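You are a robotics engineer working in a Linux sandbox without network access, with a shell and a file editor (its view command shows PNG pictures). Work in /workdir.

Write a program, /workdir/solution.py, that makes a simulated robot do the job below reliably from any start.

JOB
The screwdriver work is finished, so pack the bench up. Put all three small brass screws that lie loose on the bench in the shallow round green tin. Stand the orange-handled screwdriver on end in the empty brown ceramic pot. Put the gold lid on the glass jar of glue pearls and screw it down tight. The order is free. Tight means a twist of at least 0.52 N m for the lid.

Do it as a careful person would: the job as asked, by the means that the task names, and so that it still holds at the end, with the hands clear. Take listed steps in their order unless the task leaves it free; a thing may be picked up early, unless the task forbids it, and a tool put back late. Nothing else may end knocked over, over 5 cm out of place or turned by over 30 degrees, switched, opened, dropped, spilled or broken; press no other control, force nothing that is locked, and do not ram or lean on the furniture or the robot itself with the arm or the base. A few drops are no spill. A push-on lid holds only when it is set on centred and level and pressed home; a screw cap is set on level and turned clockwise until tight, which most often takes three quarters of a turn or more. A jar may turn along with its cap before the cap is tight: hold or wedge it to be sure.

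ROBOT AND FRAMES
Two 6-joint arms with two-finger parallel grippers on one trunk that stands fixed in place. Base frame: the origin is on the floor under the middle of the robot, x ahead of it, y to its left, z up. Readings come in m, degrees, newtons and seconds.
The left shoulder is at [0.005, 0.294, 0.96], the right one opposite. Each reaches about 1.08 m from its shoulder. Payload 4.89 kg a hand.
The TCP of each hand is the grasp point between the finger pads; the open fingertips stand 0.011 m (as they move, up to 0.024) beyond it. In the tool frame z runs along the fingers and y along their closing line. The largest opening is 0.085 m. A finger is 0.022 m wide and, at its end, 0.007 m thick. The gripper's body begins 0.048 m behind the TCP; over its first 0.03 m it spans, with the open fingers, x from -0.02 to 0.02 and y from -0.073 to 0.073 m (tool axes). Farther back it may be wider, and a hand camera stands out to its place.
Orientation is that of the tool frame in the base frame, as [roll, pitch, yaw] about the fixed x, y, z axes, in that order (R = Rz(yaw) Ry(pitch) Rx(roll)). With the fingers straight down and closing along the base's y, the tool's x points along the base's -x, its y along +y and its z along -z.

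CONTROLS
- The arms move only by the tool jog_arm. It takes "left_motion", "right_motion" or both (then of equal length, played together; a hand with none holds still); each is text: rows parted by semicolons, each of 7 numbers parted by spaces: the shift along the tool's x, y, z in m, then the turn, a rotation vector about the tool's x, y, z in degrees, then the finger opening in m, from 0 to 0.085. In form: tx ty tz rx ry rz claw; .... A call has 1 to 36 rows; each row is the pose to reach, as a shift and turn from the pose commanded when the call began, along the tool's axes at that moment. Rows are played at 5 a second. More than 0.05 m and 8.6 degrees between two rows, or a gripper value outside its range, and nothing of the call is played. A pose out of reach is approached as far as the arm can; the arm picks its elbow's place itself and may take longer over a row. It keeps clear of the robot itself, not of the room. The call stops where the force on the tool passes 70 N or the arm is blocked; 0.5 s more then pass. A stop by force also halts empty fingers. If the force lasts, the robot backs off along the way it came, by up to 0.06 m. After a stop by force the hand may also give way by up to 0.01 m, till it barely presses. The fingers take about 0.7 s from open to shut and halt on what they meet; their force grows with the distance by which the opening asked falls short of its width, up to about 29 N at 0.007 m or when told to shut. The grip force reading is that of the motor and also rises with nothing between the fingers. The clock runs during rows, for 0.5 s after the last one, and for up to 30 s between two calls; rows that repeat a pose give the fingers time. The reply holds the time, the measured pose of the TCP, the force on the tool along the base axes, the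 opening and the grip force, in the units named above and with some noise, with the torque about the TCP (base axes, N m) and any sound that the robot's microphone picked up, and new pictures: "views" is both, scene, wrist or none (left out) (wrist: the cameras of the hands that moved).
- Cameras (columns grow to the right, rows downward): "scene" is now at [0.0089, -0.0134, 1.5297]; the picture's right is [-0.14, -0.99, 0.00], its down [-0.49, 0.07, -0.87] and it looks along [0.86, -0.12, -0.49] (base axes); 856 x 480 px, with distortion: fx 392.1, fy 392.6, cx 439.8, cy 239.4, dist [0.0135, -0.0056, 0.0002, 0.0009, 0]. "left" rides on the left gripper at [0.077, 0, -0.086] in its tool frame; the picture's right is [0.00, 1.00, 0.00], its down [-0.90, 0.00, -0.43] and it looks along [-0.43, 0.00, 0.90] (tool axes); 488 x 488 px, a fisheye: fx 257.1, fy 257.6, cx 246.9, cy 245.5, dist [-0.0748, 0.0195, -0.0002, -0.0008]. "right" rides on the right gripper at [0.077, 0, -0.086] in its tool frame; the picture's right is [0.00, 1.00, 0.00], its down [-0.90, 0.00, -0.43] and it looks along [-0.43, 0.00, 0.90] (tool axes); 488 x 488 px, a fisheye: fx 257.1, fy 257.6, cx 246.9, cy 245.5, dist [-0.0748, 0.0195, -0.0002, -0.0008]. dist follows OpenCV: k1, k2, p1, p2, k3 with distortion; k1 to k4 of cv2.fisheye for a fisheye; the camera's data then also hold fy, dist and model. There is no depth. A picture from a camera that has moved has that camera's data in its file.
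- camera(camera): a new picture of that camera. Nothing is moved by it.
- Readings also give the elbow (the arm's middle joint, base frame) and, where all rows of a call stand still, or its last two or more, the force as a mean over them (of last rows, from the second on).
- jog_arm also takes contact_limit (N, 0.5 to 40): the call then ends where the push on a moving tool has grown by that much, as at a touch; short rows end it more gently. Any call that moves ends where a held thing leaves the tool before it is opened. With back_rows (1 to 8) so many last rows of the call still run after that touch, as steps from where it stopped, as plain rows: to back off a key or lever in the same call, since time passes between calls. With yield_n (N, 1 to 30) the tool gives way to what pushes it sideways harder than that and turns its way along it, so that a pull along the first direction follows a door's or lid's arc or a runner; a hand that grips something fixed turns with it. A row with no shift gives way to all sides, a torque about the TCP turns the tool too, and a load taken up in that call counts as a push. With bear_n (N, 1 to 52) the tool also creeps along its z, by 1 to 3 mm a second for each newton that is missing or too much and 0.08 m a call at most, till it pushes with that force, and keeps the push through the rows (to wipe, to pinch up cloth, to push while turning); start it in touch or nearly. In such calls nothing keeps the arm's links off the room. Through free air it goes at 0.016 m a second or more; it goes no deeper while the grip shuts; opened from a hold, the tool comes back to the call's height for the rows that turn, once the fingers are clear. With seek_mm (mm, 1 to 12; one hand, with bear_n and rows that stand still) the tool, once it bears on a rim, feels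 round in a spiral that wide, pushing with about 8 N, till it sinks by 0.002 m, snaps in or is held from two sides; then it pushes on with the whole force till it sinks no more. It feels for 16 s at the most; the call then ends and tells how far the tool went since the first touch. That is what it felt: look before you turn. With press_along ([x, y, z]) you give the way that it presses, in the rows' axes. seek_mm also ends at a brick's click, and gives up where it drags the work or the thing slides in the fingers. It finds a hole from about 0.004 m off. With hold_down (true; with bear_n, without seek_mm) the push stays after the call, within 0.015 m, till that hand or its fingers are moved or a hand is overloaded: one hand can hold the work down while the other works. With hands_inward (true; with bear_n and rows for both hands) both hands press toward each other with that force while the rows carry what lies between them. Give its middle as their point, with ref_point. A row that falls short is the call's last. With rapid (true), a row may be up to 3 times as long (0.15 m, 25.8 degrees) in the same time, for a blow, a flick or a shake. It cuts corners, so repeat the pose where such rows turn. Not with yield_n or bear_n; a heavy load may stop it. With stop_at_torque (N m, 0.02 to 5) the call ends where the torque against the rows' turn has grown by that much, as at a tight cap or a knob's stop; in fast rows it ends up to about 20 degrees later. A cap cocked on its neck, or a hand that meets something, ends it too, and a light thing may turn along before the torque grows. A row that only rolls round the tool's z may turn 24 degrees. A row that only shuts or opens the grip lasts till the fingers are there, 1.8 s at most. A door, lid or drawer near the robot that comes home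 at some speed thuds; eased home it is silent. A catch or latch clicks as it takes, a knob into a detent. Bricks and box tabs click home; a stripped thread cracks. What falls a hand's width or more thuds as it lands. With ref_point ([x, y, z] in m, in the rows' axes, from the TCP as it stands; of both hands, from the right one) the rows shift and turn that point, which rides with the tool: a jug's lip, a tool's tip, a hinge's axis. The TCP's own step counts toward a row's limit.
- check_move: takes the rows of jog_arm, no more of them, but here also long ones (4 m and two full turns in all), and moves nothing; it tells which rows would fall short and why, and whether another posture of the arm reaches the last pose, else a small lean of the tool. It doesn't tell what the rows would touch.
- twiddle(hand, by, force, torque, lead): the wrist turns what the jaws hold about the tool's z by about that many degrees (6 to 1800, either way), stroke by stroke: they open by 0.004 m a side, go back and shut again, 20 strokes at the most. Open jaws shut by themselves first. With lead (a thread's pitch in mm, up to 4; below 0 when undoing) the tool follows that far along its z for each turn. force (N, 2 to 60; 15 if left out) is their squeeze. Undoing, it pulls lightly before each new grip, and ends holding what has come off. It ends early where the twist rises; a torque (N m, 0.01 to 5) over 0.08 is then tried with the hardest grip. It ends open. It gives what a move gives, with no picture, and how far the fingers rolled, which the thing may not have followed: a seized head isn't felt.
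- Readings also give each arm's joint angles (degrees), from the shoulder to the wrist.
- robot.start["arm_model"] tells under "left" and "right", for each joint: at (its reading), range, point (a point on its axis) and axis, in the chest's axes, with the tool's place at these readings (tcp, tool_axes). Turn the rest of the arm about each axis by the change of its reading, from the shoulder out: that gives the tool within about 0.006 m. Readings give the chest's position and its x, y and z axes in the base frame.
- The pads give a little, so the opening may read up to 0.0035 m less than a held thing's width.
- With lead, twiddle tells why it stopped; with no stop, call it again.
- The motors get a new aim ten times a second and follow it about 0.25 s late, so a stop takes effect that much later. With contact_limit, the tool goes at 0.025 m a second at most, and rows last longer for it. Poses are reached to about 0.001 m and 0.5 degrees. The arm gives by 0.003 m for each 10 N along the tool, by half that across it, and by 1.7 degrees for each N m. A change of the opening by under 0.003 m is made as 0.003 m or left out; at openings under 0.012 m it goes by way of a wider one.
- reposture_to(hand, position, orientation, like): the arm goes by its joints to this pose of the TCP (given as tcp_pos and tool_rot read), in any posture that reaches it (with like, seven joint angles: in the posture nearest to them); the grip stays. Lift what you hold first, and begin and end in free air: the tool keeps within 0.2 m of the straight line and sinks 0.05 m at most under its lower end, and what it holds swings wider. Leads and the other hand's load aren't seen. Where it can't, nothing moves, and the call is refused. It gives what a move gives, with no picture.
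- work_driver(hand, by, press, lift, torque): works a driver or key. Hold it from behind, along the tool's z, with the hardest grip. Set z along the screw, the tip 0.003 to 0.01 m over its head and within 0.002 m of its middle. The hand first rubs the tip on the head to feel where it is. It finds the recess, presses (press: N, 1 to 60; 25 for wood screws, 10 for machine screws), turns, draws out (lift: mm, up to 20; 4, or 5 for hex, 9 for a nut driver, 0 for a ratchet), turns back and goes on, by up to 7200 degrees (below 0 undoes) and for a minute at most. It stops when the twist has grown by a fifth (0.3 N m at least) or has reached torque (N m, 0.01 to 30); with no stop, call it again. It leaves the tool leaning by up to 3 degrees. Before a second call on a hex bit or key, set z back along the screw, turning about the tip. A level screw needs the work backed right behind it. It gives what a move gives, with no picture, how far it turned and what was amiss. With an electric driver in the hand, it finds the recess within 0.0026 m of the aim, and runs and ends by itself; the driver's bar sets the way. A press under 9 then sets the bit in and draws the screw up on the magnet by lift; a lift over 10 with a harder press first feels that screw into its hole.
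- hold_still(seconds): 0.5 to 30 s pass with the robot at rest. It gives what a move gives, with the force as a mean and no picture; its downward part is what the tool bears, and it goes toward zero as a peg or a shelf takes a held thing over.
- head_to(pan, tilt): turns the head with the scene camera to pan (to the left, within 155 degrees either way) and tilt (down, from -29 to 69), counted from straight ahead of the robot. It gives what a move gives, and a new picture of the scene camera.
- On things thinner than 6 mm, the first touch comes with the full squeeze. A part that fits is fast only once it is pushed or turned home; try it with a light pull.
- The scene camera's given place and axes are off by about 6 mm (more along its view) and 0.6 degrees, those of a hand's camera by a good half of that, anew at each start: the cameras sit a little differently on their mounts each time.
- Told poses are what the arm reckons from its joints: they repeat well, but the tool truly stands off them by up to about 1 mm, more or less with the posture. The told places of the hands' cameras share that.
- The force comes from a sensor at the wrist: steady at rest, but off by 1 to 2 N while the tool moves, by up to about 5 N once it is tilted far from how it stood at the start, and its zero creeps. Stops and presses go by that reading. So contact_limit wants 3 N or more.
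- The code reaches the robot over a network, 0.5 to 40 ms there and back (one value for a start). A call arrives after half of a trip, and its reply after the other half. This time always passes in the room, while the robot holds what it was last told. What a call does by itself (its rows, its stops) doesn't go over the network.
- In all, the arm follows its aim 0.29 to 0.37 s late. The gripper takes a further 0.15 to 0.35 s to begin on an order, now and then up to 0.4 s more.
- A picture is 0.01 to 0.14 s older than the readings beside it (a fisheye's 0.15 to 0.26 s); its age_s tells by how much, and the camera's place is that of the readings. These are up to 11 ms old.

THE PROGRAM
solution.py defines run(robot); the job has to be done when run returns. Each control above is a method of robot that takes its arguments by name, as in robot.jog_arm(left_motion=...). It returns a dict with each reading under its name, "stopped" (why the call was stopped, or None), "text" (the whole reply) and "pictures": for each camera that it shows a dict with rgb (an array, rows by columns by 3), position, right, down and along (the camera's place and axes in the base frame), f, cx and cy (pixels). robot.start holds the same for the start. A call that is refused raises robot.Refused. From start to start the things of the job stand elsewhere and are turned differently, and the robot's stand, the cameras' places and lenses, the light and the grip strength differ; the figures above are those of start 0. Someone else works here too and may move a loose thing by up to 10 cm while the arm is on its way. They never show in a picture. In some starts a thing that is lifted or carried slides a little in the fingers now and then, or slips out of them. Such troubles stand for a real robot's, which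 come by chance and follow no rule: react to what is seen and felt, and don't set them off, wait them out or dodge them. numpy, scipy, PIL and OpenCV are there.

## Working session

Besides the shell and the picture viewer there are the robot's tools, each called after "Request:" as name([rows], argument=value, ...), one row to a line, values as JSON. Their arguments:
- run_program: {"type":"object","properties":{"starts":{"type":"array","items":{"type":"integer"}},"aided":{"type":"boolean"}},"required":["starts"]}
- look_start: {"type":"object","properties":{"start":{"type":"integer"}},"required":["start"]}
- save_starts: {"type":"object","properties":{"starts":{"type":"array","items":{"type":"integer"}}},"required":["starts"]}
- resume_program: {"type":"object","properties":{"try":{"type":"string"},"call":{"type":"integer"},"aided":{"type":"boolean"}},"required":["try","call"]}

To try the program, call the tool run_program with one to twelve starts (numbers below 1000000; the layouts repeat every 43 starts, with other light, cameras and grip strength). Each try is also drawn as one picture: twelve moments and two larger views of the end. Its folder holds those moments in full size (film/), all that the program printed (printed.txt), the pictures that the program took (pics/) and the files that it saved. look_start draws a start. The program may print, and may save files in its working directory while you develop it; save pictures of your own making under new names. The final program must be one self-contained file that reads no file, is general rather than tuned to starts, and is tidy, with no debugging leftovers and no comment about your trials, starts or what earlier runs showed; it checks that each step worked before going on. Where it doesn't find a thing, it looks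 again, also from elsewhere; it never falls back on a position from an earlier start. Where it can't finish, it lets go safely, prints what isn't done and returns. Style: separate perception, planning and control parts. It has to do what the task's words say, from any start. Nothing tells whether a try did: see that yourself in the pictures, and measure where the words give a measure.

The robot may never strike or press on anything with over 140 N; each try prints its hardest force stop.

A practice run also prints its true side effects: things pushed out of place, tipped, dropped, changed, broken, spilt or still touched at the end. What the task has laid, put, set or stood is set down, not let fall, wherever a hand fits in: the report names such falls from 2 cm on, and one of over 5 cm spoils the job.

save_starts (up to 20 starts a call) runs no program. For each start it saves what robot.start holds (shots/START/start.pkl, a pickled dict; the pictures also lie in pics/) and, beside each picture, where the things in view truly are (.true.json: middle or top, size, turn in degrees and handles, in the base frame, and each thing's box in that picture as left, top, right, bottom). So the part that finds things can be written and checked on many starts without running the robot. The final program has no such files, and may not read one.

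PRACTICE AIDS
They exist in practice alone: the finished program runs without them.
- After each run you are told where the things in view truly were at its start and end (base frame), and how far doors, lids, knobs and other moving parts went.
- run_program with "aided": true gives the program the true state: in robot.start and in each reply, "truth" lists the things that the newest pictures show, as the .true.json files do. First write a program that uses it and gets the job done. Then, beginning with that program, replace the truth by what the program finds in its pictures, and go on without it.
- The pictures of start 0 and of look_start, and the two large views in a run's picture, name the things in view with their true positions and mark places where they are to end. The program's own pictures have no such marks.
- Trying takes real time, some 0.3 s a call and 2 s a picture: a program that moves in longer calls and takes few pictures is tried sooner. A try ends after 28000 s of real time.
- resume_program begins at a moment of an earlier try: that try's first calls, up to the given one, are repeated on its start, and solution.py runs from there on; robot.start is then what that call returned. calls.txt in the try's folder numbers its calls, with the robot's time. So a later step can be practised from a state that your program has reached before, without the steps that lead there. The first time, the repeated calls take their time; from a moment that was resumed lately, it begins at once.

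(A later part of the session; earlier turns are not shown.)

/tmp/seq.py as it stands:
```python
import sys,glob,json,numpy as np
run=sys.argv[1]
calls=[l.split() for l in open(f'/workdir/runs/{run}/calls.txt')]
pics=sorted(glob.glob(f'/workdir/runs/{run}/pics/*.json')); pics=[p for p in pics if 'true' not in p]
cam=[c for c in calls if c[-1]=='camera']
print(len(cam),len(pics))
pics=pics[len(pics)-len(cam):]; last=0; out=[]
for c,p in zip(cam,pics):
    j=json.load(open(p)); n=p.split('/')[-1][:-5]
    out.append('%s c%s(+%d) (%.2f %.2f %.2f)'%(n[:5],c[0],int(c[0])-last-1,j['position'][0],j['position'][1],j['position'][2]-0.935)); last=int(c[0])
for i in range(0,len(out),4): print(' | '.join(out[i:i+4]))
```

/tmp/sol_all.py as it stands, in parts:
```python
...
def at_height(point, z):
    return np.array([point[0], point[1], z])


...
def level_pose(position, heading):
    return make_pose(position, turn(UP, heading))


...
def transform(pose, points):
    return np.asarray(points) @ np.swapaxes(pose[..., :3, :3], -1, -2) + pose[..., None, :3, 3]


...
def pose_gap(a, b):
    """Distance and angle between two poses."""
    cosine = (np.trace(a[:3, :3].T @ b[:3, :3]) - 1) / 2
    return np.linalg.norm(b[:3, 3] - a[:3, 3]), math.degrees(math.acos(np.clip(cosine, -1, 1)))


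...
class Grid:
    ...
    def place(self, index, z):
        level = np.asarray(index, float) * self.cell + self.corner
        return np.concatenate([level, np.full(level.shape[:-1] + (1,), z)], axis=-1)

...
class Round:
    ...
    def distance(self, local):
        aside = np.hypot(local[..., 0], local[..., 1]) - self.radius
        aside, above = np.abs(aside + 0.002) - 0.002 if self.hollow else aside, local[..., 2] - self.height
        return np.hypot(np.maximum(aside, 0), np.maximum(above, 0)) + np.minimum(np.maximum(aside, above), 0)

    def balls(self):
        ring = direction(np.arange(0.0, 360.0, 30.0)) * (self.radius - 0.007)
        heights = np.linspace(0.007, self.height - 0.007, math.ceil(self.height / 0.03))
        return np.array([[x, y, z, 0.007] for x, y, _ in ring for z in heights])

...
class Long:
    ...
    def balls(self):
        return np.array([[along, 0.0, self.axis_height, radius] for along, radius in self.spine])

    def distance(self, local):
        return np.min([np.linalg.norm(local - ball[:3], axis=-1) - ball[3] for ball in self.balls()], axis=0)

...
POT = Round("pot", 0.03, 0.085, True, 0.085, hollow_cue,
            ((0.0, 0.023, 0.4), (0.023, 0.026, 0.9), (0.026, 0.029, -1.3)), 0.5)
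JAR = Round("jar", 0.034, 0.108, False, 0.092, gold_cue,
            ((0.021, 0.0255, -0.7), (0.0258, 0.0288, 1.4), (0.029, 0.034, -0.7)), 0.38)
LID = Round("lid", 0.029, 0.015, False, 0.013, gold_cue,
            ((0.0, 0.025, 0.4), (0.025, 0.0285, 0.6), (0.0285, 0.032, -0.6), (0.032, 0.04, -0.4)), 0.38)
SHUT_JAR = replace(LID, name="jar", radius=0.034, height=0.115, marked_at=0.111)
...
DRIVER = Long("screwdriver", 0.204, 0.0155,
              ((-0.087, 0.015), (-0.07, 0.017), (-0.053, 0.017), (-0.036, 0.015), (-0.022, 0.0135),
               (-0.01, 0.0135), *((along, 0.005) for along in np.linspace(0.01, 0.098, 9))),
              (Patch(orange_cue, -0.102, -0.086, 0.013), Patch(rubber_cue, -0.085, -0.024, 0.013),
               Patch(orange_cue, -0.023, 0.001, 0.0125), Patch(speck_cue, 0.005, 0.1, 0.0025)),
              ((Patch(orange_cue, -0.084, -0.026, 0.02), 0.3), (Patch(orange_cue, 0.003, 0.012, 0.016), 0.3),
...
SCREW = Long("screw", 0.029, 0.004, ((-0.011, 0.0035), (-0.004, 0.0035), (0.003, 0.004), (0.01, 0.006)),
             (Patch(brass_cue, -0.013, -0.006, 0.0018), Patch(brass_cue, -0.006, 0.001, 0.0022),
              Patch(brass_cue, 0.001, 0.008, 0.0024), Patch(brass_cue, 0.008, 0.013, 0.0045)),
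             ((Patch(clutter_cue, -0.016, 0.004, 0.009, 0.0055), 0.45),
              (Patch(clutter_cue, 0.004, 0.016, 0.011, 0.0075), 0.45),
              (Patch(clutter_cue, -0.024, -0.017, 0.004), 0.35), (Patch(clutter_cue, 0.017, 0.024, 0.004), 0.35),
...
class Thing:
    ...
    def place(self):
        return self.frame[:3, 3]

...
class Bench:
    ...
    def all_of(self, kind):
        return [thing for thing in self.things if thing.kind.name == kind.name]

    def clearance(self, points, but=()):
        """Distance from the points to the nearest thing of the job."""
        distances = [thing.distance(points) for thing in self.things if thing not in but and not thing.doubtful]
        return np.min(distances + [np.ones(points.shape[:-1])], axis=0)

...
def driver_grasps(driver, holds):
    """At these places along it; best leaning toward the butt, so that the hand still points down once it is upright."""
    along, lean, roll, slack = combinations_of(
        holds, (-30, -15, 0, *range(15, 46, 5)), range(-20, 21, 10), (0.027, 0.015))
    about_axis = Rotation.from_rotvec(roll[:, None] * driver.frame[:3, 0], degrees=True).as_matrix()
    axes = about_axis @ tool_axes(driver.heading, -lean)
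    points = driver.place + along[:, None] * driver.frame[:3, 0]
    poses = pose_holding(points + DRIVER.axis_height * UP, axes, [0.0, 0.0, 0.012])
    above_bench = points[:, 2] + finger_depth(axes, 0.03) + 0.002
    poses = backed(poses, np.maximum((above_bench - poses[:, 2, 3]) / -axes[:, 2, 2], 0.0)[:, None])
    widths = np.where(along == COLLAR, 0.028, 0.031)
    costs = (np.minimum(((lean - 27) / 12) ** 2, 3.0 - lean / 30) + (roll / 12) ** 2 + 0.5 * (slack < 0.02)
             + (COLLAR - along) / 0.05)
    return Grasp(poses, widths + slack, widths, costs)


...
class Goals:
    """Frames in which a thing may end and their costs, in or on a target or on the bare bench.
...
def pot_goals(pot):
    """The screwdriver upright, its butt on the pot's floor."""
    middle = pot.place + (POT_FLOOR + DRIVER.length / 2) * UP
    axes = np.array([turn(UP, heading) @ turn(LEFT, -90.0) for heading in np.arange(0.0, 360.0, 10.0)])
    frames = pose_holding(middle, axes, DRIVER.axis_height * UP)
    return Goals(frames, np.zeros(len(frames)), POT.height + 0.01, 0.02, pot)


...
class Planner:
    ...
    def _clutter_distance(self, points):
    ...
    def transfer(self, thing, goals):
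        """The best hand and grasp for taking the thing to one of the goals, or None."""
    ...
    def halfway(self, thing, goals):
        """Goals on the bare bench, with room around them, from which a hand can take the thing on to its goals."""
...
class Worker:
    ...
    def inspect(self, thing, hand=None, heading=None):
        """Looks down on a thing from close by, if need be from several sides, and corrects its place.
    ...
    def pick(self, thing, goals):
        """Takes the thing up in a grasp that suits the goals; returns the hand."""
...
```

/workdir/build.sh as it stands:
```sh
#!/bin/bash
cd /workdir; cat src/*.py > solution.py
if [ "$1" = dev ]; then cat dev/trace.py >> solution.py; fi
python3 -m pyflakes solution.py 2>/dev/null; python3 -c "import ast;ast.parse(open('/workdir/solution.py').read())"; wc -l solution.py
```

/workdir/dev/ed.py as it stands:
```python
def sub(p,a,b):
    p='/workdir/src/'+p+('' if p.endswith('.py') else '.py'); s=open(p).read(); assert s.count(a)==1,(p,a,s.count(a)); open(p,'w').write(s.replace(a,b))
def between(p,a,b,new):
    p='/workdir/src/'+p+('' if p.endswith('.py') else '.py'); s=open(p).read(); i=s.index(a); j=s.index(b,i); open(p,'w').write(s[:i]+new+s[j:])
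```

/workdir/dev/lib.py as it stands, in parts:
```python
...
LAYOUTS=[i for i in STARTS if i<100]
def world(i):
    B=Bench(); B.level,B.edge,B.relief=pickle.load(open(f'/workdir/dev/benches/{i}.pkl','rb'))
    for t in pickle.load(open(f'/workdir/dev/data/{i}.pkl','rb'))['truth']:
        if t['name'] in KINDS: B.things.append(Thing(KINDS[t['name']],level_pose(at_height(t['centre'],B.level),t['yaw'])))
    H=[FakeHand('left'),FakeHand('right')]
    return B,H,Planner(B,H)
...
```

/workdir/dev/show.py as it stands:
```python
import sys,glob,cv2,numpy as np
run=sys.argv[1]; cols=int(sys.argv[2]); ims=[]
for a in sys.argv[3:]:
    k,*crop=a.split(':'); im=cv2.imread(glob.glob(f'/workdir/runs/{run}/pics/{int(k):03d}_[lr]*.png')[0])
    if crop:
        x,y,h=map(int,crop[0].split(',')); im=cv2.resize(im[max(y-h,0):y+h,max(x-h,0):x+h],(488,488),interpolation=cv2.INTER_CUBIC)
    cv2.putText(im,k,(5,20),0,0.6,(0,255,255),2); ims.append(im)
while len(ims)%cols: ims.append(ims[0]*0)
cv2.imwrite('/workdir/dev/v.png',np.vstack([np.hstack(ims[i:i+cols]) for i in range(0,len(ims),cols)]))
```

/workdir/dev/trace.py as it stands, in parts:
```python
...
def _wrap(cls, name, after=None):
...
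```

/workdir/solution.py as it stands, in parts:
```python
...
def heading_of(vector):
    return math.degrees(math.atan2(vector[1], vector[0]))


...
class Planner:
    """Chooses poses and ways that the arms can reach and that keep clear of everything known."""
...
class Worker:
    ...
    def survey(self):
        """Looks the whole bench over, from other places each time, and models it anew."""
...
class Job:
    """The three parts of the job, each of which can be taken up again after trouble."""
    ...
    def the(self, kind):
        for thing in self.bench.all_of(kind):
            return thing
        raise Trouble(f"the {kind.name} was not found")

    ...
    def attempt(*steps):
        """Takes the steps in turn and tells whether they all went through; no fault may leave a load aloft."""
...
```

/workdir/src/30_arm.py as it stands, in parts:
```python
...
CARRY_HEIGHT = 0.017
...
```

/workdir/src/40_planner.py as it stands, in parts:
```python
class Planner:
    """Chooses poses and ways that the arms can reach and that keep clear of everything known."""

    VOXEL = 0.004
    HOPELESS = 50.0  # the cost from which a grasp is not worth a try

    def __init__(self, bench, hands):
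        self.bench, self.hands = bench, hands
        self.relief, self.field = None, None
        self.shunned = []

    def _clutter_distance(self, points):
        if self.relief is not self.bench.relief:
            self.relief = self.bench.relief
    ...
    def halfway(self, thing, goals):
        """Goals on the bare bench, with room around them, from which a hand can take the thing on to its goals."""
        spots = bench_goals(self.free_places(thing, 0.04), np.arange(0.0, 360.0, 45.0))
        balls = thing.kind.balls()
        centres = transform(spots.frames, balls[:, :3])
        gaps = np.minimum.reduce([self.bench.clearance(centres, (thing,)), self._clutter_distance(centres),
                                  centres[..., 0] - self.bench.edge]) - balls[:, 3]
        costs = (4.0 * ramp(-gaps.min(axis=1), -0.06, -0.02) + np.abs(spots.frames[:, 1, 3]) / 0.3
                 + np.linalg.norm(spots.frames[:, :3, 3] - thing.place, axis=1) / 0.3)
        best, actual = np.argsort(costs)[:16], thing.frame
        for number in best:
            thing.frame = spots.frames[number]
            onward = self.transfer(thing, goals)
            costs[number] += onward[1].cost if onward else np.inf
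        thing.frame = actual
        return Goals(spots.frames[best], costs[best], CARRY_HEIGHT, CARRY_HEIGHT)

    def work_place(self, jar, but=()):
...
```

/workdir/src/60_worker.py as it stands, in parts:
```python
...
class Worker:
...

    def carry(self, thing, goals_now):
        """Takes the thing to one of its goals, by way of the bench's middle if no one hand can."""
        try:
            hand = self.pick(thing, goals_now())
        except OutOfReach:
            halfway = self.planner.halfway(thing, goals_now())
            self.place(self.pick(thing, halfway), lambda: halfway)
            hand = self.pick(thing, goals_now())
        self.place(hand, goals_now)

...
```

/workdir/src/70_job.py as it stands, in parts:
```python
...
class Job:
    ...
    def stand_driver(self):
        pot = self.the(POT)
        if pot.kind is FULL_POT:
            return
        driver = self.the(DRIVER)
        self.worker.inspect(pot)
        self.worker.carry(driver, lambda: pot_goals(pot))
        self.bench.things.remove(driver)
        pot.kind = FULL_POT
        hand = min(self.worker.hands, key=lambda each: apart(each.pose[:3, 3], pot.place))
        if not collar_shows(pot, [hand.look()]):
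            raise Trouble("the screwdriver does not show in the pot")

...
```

View /workdir/dev/v.png

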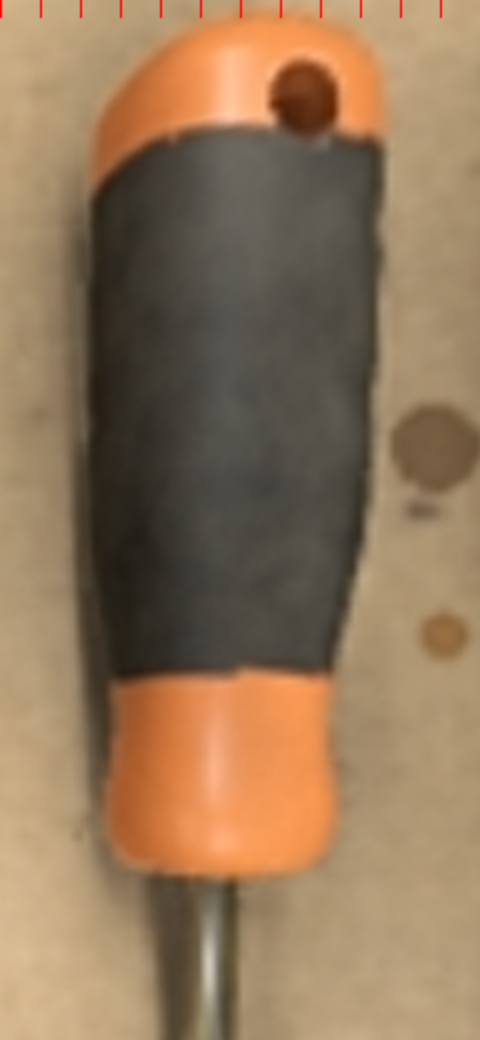

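```bash
cd /workdir && grep -h -A7 "transfer screwdriver" runs/03[0-7]_start*/trace.txt | grep -E "g2[5-9]|g3[0-9]" | grep -o "w0.0[0-9]*" | sort | uniq -c | sort -k2 | awk '{printf "%s×%s ",$2,$1}'; echo
python3 - <<'E'
exec(open('/workdir/dev/ed.py').read())
sub('38_grasps','0.028, 0.031)','0.028, 0.032)')
E
cat > /tmp/u3.py <<'E'
exec(open('/workdir/dev/lib.py').read())
rng=np.random.default_rng(int(sys.argv[1])); t0=time.time()
for i in LAYOUTS[int(sys.argv[1])%2::2]*3:
    if time.time()-t0>200: break
    B,H,P=world(i)
    if not (B.all_of(POT) and B.all_of(DRIVER) and B.all_of(JAR)): continue
    B.things=[t for t in B.things if t.kind not in (SCREW,LID)]; B.all_of(JAR)[0].kind=SHUT_JAR
    pot=B.all_of(POT)[0]; d=B.all_of(DRIVER)[0]; G=pot_goals(pot)
    p0=P.transfer(d,G)
    while True:
        d.frame=level_pose(at_height(pot.place+rng.uniform(-.15,.15,3),B.level),rng.uniform(0,360))
        b=DRIVER.balls(); c=transform(d.frame,b[:,:3]); gap=(np.minimum(B.clearance(c,(d,)),P._clutter_distance(c))-b[:,3])
        if -0.002<gap[:6].min()<0.02 and gap.min()>-0.002 and c[:6,0].min()>B.edge+0.01: break
    p=P.transfer(d,G); s='%d orig %.1f gap %.0f direct %s'%(i,p0[1].cost if p0 else 99,gap[:6].min()*1000,'%.1f'%p[1].cost if p else 'none')
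    if not p or p[1].cost>5:
        try: q=P.transfer(d,P.halfway(d,G))
        except Trouble: q=None
        s+=' two %s'%('%.1f along %.3f'%(q[1].cost,(np.linalg.inv(d.frame)@q[1].pose)[0,3]) if q else 'none')
        if not q and not p: s+=' pot gap %.0f clutter gap %.0f'%((pot.distance(c)-b[:,3]).min()*1000,(P._clutter_distance(c)-b[:,3])[:6].min()*1000)
    print(s,flush=True)
E
(OMP_NUM_THREADS=1 timeout 400 python3 /tmp/u3.py 0 > /tmp/u3a.txt 2>&1 & OMP_NUM_THREADS=1 timeout 400 python3 /tmp/u3.py 1 > /tmp/u3b.txt 2>&1; wait); cat /tmp/u3a.txt /tmp/u3b.txt | paste - -
```

```text
w0.0000×1 w0.0159×1 w0.0188×1 w0.0216×1 w0.0260×3 w0.0262×1 w0.0265×1 w0.0266×6 w0.0269×2 w0.0270×2 w0.0271×14 w0.0272×22 w0.0273×20 w0.0274×10 w0.0275×6 w0.0276×14 w0.0277×8 w0.0280×8 w0.0281×3 
0 orig 0.4 gap 4 direct 8.8 two 7.6 along -0.084	2 orig 0.3 gap 18 direct 0.8
4 orig 1.0 gap 1 direct 0.4	7 orig 0.6 gap 1 direct 1.6
10 orig 0.3 gap 6 direct 0.8	12 orig 1.1 gap 19 direct 0.3
15 orig 0.4 gap 2 direct 3.5	17 orig 0.5 gap 19 direct 0.4
20 orig 0.3 gap 17 direct 5.2 two 3.6 along -0.054	22 orig 0.4 gap 3 direct 1.0
25 orig 0.3 gap 5 direct 6.6 two 8.2 along -0.004	28 orig 0.3 gap 14 direct 5.2 two 3.2 along -0.034
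0 orig 0.4 gap -1 direct 2.6	2 orig 0.3 gap 15 direct 0.3
4 orig 1.0 gap 7 direct 0.3	7 orig 0.6 gap 9 direct 7.1 two 3.5 along -0.036
10 orig 0.3 gap 14 direct 0.6	12 orig 1.1 gap 10 direct none two 4.8 along -0.076
15 orig 0.4 gap 5 direct 3.7	17 orig 0.5 gap 4 direct 0.4
20 orig 0.3 gap 12 direct 1.4	22 orig 0.4 gap 12 direct none two 3.0 along -0.076
25 orig 0.3 gap 13 direct 0.4	28 orig 0.3 gap 7 direct 0.5
0 orig 0.4 gap 1 direct 0.4	2 orig 0.3 gap 1 direct 0.3
4 orig 1.0 gap -0 direct 1.3	7 orig 0.6 gap 5 direct 0.3
10 orig 0.3 gap 2 direct none two 5.6 along -0.076	12 orig 1.1 gap 5 direct none two 5.3 along -0.076
15 orig 0.4 gap 14 direct 8.0 two 4.1 along -0.073	17 orig 0.5 gap 12 direct 0.8
20 orig 0.3 gap 13 direct 2.3	22 orig 0.4 gap 13 direct 0.4
25 orig 0.3 gap 8 direct 2.5	28 orig 0.3 gap 16 direct 1.4
1 orig 0.3 gap 5 direct 5.6 two 6.8 along 0.004	3 orig 0.3 gap 2 direct 0.4
5 orig 0.5 gap -1 direct none two none pot gap 14 clutter gap -1	8 orig 0.3 gap 10 direct 0.3
11 orig 0.4 gap -1 direct 0.4	14 orig 2.0 gap 3 direct none two 7.0 along -0.007
16 orig 3.9 gap 12 direct 4.1	18 orig 0.3 gap 7 direct none two 7.7 along -0.036
21 orig 0.9 gap 7 direct 0.4	23 orig 0.4 gap 11 direct 0.4
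27 orig 1.0 gap 19 direct 8.1 two 4.3 along -0.074	29 orig 3.9 gap 11 direct none two 11.4 along -0.044
1 orig 0.3 gap 3 direct 0.3	3 orig 0.3 gap 16 direct 1.2
5 orig 0.5 gap 1 direct 1.9	8 orig 0.3 gap 20 direct 0.9
11 orig 0.4 gap 19 direct none two 4.3 along -0.073	14 orig 2.0 gap 3 direct 1.4
16 orig 3.9 gap 15 direct 1.1	18 orig 0.3 gap 20 direct 0.7
21 orig 0.9 gap 14 direct 3.3	23 orig 0.4 gap 3 direct 5.7 two 6.6 along 0.002
27 orig 1.0 gap 2 direct 0.6	29 orig 3.9 gap 20 direct none two 3.4 along -0.074
1 orig 0.3 gap 6 direct 6.0 two 7.2 along 0.004	3 orig 0.3 gap -0 direct 0.4
5 orig 0.5 gap 1 direct none two 5.7 along -0.056	8 orig 0.3 gap 16 direct 0.6
11 orig 0.4 gap 13 direct 0.4	14 orig 2.0 gap 6 direct 0.6
16 orig 3.9 gap 7 direct none two 3.5 along -0.076	18 orig 0.3 gap 5 direct none two 3.6 along -0.073
21 orig 0.9 gap 12 direct 7.3 two 4.5 along -0.034	23 orig 0.4 gap 5 direct 0.4
27 orig 1.0 gap 5 direct 0.4	29 orig 3.9 gap 0 direct 0.4
```

```bash
cd /workdir && python3 - <<'E'
exec(open('/workdir/dev/ed.py').read())
sub('40_planner','''            costs[number] += onward[1].cost if onward else np.inf
        thing.frame = actual
        return Goals(spots.frames[best], costs[best], CARRY_HEIGHT, CARRY_HEIGHT)
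''','''            costs[number] += onward[1].cost + pose_gap(actual, thing.frame)[1] / 120 if onward else np.inf
        thing.frame = actual
        return Goals(spots.frames[best], costs[best], CARRY_HEIGHT, CARRY_HEIGHT)

    def hemmed_in(self, thing, goals):
        """Whether the thing lies so awkwardly that two steps to its goals are easier than one."""
        direct = self.transfer(thing, goals)
        if not direct or direct[1].cost < self.AWKWARD:
            return not direct
        indirect = self.transfer(thing, self.halfway(thing, goals))
        return bool(indirect) and indirect[1].cost + 2.0 < direct[1].cost
''')
sub('40_planner','''    HOPELESS = 50.0  # the cost from which a grasp is not worth a try
''','''    AWKWARD = 5.0  # the cost from which a grasp is worth avoiding
    HOPELESS = 50.0  # the cost from which it is not worth a try
''')
sub('60_worker','''    def carry(self, thing, goals_now):''','''    def lay_out(self, thing, goals):
        """Lays the thing on the bare bench, from where a hand can take it on to its goals."""
        halfway = self.planner.halfway(thing, goals)
        self.place(self.pick(thing, halfway), lambda: halfway)

    def carry(self, thing, goals_now):''')
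sub('60_worker','''            halfway = self.planner.halfway(thing, goals_now())
            self.place(self.pick(thing, halfway), lambda: halfway)
            hand =''','''            self.lay_out(thing, goals_now())
            hand =''')
sub('70_job','''        self.worker.inspect(pot)
''','''        self.worker.inspect(pot)
        if self.planner.hemmed_in(driver, pot_goals(pot)):
            self.worker.lay_out(driver, pot_goals(pot))
''')
E
python3 /tmp/seq.py 041_start83997 | tail -8; python3 /tmp/seq.py 041_start46071 | tail -8; sed -n 205,220p runs/041_start83997/calls.txt | paste -s; sed -n 190,206p runs/041_start46071/calls.txt | paste -s; for r in $(ls runs | grep -E "start(18|61|104|147)$"); do echo == $r; grep -E "Trouble|Not done" runs/$r/printed.txt; done
```

```text
066_r c51(+1) (0.84 -0.40 0.17) | 081_r c63(+11) (0.88 -0.52 0.15) | 088_r c69(+5) (0.87 -0.54 0.20) | 091_r c71(+1) (0.64 -0.24 0.17)
104_r c82(+10) (0.84 -0.51 0.15) | 111_r c88(+5) (0.87 -0.54 0.20) | 113_r c90(+1) (0.86 0.02 0.26) | 117_r c93(+2) (0.76 -0.04 0.21)
129_r c103(+9) (0.72 0.11 0.12) | 136_r c109(+5) (0.75 -0.10 0.19) | 180_r c150(+40) (0.74 -0.15 0.26) | 186_r c155(+4) (0.74 -0.15 0.26)
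223_r c188(+32) (0.73 -0.17 0.21) | 234_r c198(+9) (0.89 -0.24 0.23) | 236_r c200(+1) (0.70 0.04 0.19) | 246_l c209(+8) (0.72 0.44 0.33)
249_l c211(+1) (0.80 0.40 0.33) | 251_l c213(+1) (0.88 0.25 0.33) | 253_l c215(+1) (0.62 0.30 0.33) | 255_l c217(+1) (0.70 0.17 0.33)
257_l c219(+1) (0.86 0.12 0.33) | 260_r c222(+2) (0.70 -0.47 0.33) | 263_r c224(+1) (0.86 -0.38 0.33) | 265_r c226(+1) (0.70 -0.27 0.33)
267_r c228(+1) (0.88 -0.17 0.33) | 269_r c230(+1) (0.75 -0.08 0.33) | 271_r c232(+1) (0.64 -0.07 0.33) | 275_r c235(+2) (0.89 -0.24 0.24)
278_r c238(+2) (0.70 0.04 0.19) | 286_r c245(+6) (0.81 -0.18 0.17) | 289_r c248(+2) (0.79 -0.16 0.07) | 292_r c251(+2) (0.75 -0.13 0.10)
101_r c80(+10) (0.86 -0.55 0.15) | 109_r c86(+5) (0.87 -0.54 0.20) | 111_r c88(+1) (0.86 0.02 0.26) | 115_r c91(+2) (0.76 -0.02 0.21)
127_r c101(+9) (0.72 0.12 0.12) | 134_r c107(+5) (0.76 -0.10 0.19) | 162_r c132(+24) (0.74 -0.15 0.26) | 168_r c137(+4) (0.74 -0.15 0.27)
206_r c171(+33) (0.70 -0.14 0.20) | 208_r c173(+1) (0.81 -0.12 0.26) | 219_r c183(+9) (0.89 -0.24 0.24) | 221_r c185(+1) (0.70 0.04 0.19)
233_l c195(+9) (0.72 0.44 0.33) | 235_l c197(+1) (0.80 0.40 0.33) | 237_l c199(+1) (0.82 0.26 0.33) | 239_l c201(+1) (0.62 0.30 0.33)
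241_l c203(+1) (0.70 0.17 0.33) | 243_l c205(+1) (0.86 0.12 0.33) | 247_r c208(+2) (0.70 -0.47 0.33) | 249_r c210(+1) (0.86 -0.38 0.33)
251_r c212(+1) (0.70 -0.27 0.33) | 253_r c214(+1) (0.88 -0.17 0.33) | 255_r c216(+1) (0.75 -0.08 0.33) | 257_r c218(+1) (0.64 -0.07 0.33)
261_r c221(+2) (0.89 -0.24 0.23) | 264_r c224(+2) (0.73 -0.07 0.19) | 272_r c231(+6) (0.81 -0.18 0.17) | 275_r c234(+2) (0.80 -0.16 0.07)
278_r c237(+2) (0.75 -0.13 0.10)
205 493.6 s jog_arm	206 496.0 s jog_arm	207 501.7 s jog_arm	208 506.0 s jog_arm	209 506.0 s camera	210 508.7 s jog_arm	211 508.7 s camera	212 512.0 s jog_arm	213 512.0 s camera	214 517.5 s jog_arm	215 517.5 s camera	216 519.9 s jog_arm	217 519.9 s camera	218 524.0 s jog_arm	219 524.0 s camera	220 529.0 s jog_arm
190 484.4 s jog_arm	191 486.3 s jog_arm	192 488.7 s jog_arm	193 494.0 s jog_arm	194 498.1 s jog_arm	195 498.1 s camera	196 500.8 s jog_arm	197 500.8 s camera	198 503.6 s jog_arm	199 503.6 s camera	200 508.4 s jog_arm	201 508.4 s camera	202 510.8 s jog_arm	203 510.8 s camera	204 515.0 s jog_arm	205 515.0 s camera	206 519.9 s jog_arm
== 012_start18
== 026_start18
Trouble: the screw does not show where it was expected.
== 031_start61
Trouble: the screw slipped in the fingers.
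Trouble: forced drop.
Trouble: the lid does not get tight.
Trouble: the lid does not run in its thread.
== 035_start147
Trouble: forced drop.
Trouble: the lid does not get tight.
Trouble: the lid does not run in its thread.
```

```bash
cd /workdir && sed -n 200,208p runs/041_start83997/calls.txt | paste -s; sed -n 185,194p runs/041_start46071/calls.txt | paste -s;  sed -n 227,236p runs/041_start98486/calls.txt | paste -s; python3 dev/show.py 041_start83997 3 236 255 278 && cp dev/v.png /tmp/a.png && python3 dev/show.py 041_start46071 3 221 241 264 && python3 -c "
import cv2,numpy as np
cv2.imwrite('/workdir/dev/v.png',np.vstack([cv2.imread('/tmp/a.png'),cv2.imread('/workdir/dev/v.png')]))"; grep -A32 "transfer screwdriver" runs/026_start18/trace.txt | cut -c1-150 | head -50
```

```text
200 479.1 s camera	201 482.9 s jog_arm	202 488.0 s jog_arm	203 489.8 s jog_arm	204 491.8 s jog_arm	205 493.6 s jog_arm	206 496.0 s jog_arm	207 501.7 s jog_arm	208 506.0 s jog_arm
185 469.6 s camera	186 473.1 s jog_arm	187 478.2 s jog_arm	188 480.0 s jog_arm	189 481.4 s jog_arm	190 484.4 s jog_arm	191 486.3 s jog_arm	192 488.7 s jog_arm	193 494.0 s jog_arm	194 498.1 s jog_arm
227 611.9 s camera	228 618.8 s jog_arm	229 623.8 s jog_arm	230 625.5 s jog_arm	231 627.0 s jog_arm	232 630.7 s jog_arm	233 635.0 s jog_arm	234 637.1 s jog_arm	235 639.6 s jog_arm	236 643.7 s jog_arm
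transfer screwdriver cpu 111
  -> left (0.6991 0.0367 0.0270 h-94 l-25 r0) o0.055 cost 0.2
    221 609s l jog 16  (0.6967 0.0117 0.0820 h-94 l-25 r0) w0.0552 [0.7, -0.5, -0.5] g0 Tz 0.07 
    222 camera left pic 38
review cpu 111
relocate screwdriver cpu 111
  -> screwdriver (0.7005 0.0405 h-92) fit 0.78 err (1 5) z0.015 yaw+1 tilt0
transfer screwdriver cpu 114
  -> left (0.7006 0.0417 0.0270 h-93 l-25 r0) o0.055 cost 0.0
    223 614s l jog 4  (0.6998 0.0161 0.0807 h-93 l-25 r0) w0.0552 [0.2, -0.9, -0.6] g0 Tz 0.04 
    224 619s l jog 22 c (0.7006 0.0416 0.0277 h-92 l-25 r0) w0.0552 [0.7, -0.9, 0.2] g0 Tz 0.08 
    225 621s l jog 3  (0.7005 0.0415 0.0277 h-92 l-25 r0) w0.0273 [0.7, -1.1, -0.1] g43 Tz 0.09 
    226 622s l jog 5  (0.6996 0.0304 0.0523 h-92 l-25 r0) w0.0273 [1.1, -0.9, -0.7] g42 Tz 0.1 
place cpu 114
    227 631s l jog 36  (0.8857 -0.2391 0.2006 h-49 l65 r-1) w0.0273 [-2.4, 0.3, -0.9] g43 Tz 0.25 
    228 camera left pic 39
  LOAD screwdriver pic 39 true-expected in tool mm [-3. -1. -2.] tilt 90
review cpu 114
  ORANGE butt 340 1.00
relocate pot cpu 115
  -> pot (0.8920 -0.2383 h0) fit 0.97 err (3 2) z0.042 yaw-6 tilt0
    229 633s l jog 6  (0.8819 -0.2300 0.2018 h-39 l65 r-1) w0.0273 [-2.0, 0.1, -1.2] g43 Tz 0.18 
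    230 639s l jog 33 c (0.8821 -0.2295 0.1012 h-39 l66 r-1) w0.0273 [-1.8, 0.0, 0.7] g43 Tz 0.21 stopped in row 29 (left hand): the force on the tool
    231 camera left pic 40
  LOAD screwdriver pic 40 true-expected in tool mm [-3. -1. -2.] tilt 90
  ORANGE butt 0 1.00
    232 641s l jog 3  (0.8830 -0.2297 0.1008 h-39 l66 r-1) w0.0396 [-2.6, -0.6, -1.3] g0 Tz 0.19 
    233 644s l jog 9  (0.8408 -0.1944 0.1260 h-39 l66 r-1) w0.0400 [-1.8, -0.2, -0.1] g0 Tz 0.18 
    234 camera left pic 41
  ORANGE collar 438 0.98
    235 650s l jog 30  (0.4129 0.6130 0.3221 h0 l0 r0) w0.0400 [0.3, -0.6, -0.1] g0 Tz 0.01 
```

View /workdir/dev/v.png

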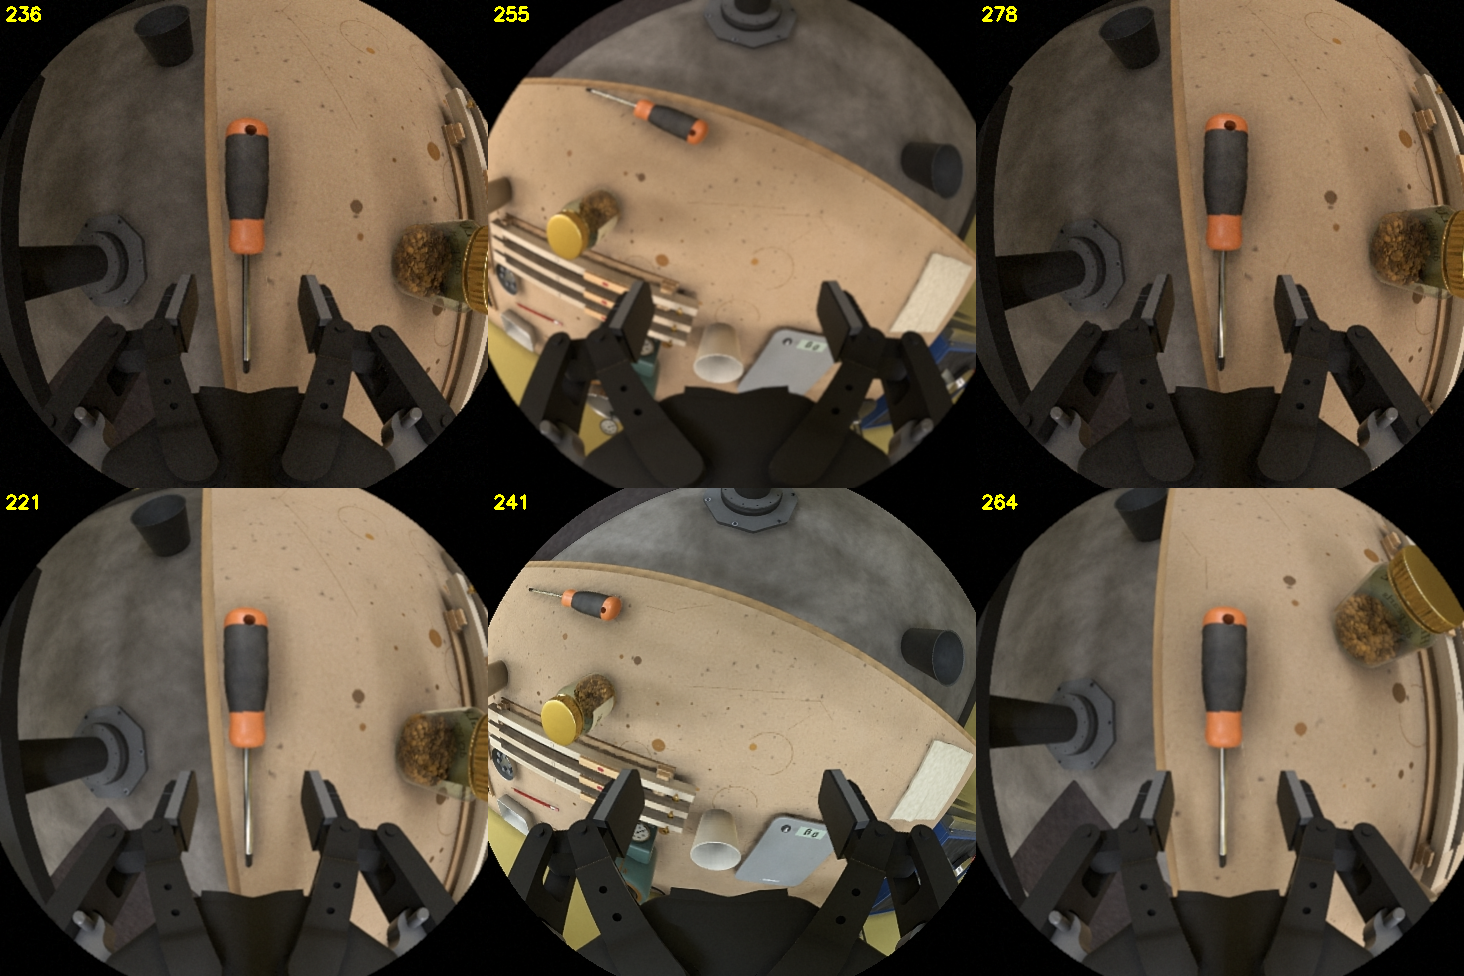

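```bash
cd /workdir && cat dev/cap.py; tail -30 dev/trace.py
```

```text
# ---- experiment: screws (and then the jar) only, for a limited time
_CAP = 540.0
class _Enough(BaseException): pass
_tc = Rig.call
def _capped(self, control, **k):
    if self.readings['time'] > _CAP: raise _Enough()
    return _tc(self, control, **k)
Rig.call = _capped
_pinch = Hand.pinch
def _tell_screw(self, what):
    self.rig.call('camera', camera=self.side)
    T = self.pose; tip = transform(T, [[0, 0, fingertip(SHUT)]])[0]
    for t in sorted(_TRUTH.get('screw', []), key=lambda t: np.linalg.norm(t['centre'] - tip))[:1]:
        _say('  PINCH', what, 'pic', len(_LOG) - 1, 'screw-tip in tool mm', (T[:3, :3].T @ (t['centre'] - tip) * 1e3).round(1), 'yaw rel', round(wrap(t['yaw'] - heading_of(T[:3, 1]) + 90)), 'tilt', t['tilt'], 'z', round(t['centre'][2] - 0.935, 4), 'w', self.width)
def _p(self):
    _tell_screw(self, 'before')
    try: _pinch(self)
    finally: _tell_screw(self, 'after')
Hand.pinch = _p
Job.stand_driver = lambda self: None
Job.seal_jar = lambda self: None
_run = run
def run(robot):
    try: _run(robot)
    except _Enough: print('capped')
            raise
        if after: _say('  ->', after(r, *a))
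        return r
    setattr(cls, name, g)
_wrap(Bench, 'relocate', lambda r, s, t, *a: _err(t))
_wrap(Bench, 'review')
_wrap(Bench, 'find_things', lambda r, s, *a: 'level %.4f edge %.3f\n     ' % (s.level, s.edge) + '\n     '.join(map(_err, s.things)))
_wrap(Planner, 'transfer', lambda r, *a: r and '%s %s o%.3f cost %.1f' % (r[0].side, _desc(r[1].pose), r[1].opening, r[1].cost))
_wrap(Planner, 'capping', lambda r, *a: r and '%s %s t%d/%d cost %.1f' % (r.holder.side, _desc(r.hold), r.heading, r.sweep, r.cost))
_wrap(Hand, 'wrench', lambda r, *a: r)
for _n in ('pick', 'place', 'inspect', 'take_hold', 'screw_down', 'survey', 'put_back'): _wrap(Worker, _n)
_wrap(Hand, 'sense', lambda r, *a: r.round(2).tolist())
_orange = orange_area
def orange_area(p, r, v):
    x = _orange(p, r, v)
    _say('  ORANGE %s %.0f %.2f' % ('butt' if r < 0.02 else 'collar', x[0] * 1e6, x[1]))
    return x
for _n in ('pack_screws', 'seal_jar', 'stand_driver'): _wrap(Job, _n)
_screws_in = screws_in
def screws_in(tin, view):
    r = _screws_in(tin, view); _say('  TIN count', r[0], 'area %.0f' % (len(r[1]) * 5 * 0.25), 'pic', len(_LOG) - 1); return r
def run(robot):
    job = Job(robot); _JOB.append(job)
    try:
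        job.run()
    except Exception:
        print(traceback.format_exc())
    finally:
        pickle.dump(dict(log=_LOG, mounts={h.side: h.lens.mount for h in job.worker.hands}, level=job.bench.level, edge=job.bench.edge, relief=job.bench.relief), open('log.pkl', 'wb'))
        print('calls', _N[0], 'time', _RIG[0].readings['time'], 'cpu %.0f' % (time.process_time() - _T0))
```

```bash
cd /workdir && cat > dev/hem.py <<'E'

# ---- experiment: lay the screwdriver against the pot, then do that part of the job
def _hem(self):
    W, B, P = self.worker, self.bench, self.planner
    W.survey()
    d, pot = self.the(DRIVER), self.the(POT)
    rng = np.random.default_rng(int(d.place[0] * 1e4)); actual = d.frame; b = DRIVER.balls(); g = None
    for n in range(45):
        for _ in range(20000):
            frame = level_pose(at_height(pot.place + rng.uniform(-.09, .09, 3), B.level), rng.uniform(0, 360))
            c = transform(frame, b[:, :3])
            if not 0.001 < (pot.distance(c) - b[:, 3])[3:7].min() < 0.007: continue
            if (np.minimum(B.clearance(c, (d,)), P._clutter_distance(c)) - b[:, 3]).min() > 0.001 and c[:6, 0].min() > B.edge + 0.02: break
        d.frame = frame; direct = P.transfer(d, pot_goals(pot)); d.frame = actual
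        if direct and direct[1].cost < 6: continue
        goals = Goals(frame[None], np.zeros(1), CARRY_HEIGHT, CARRY_HEIGHT)
        if P.transfer(d, goals): g = goals; break
    print('hem', n, g and (frame[:2, 3].round(3), round(heading_of(frame[:3, 0]))))
    if g: self.attempt(lambda: W.place(W.pick(d, g), lambda: g))
    for _ in range(3):
        if W.hands[0].rig.readings['time'] > 480: break
        if self.attempt(W.empty_hands, W.survey, self.stand_driver):
            print('driver done'); break
    self.attempt(W.empty_hands); self.attempt(W.park)
Job.run = _hem
_wrap(Planner, 'hemmed_in', lambda r, *a: r)
_tr = Planner.transfer
E
./build.sh dev && cat dev/hem.py >> solution.py && python3 -c "import ast;ast.parse(open('/workdir/solution.py').read())" && awk 'length>120' src/*.py
```

```text
2217 solution.py
```

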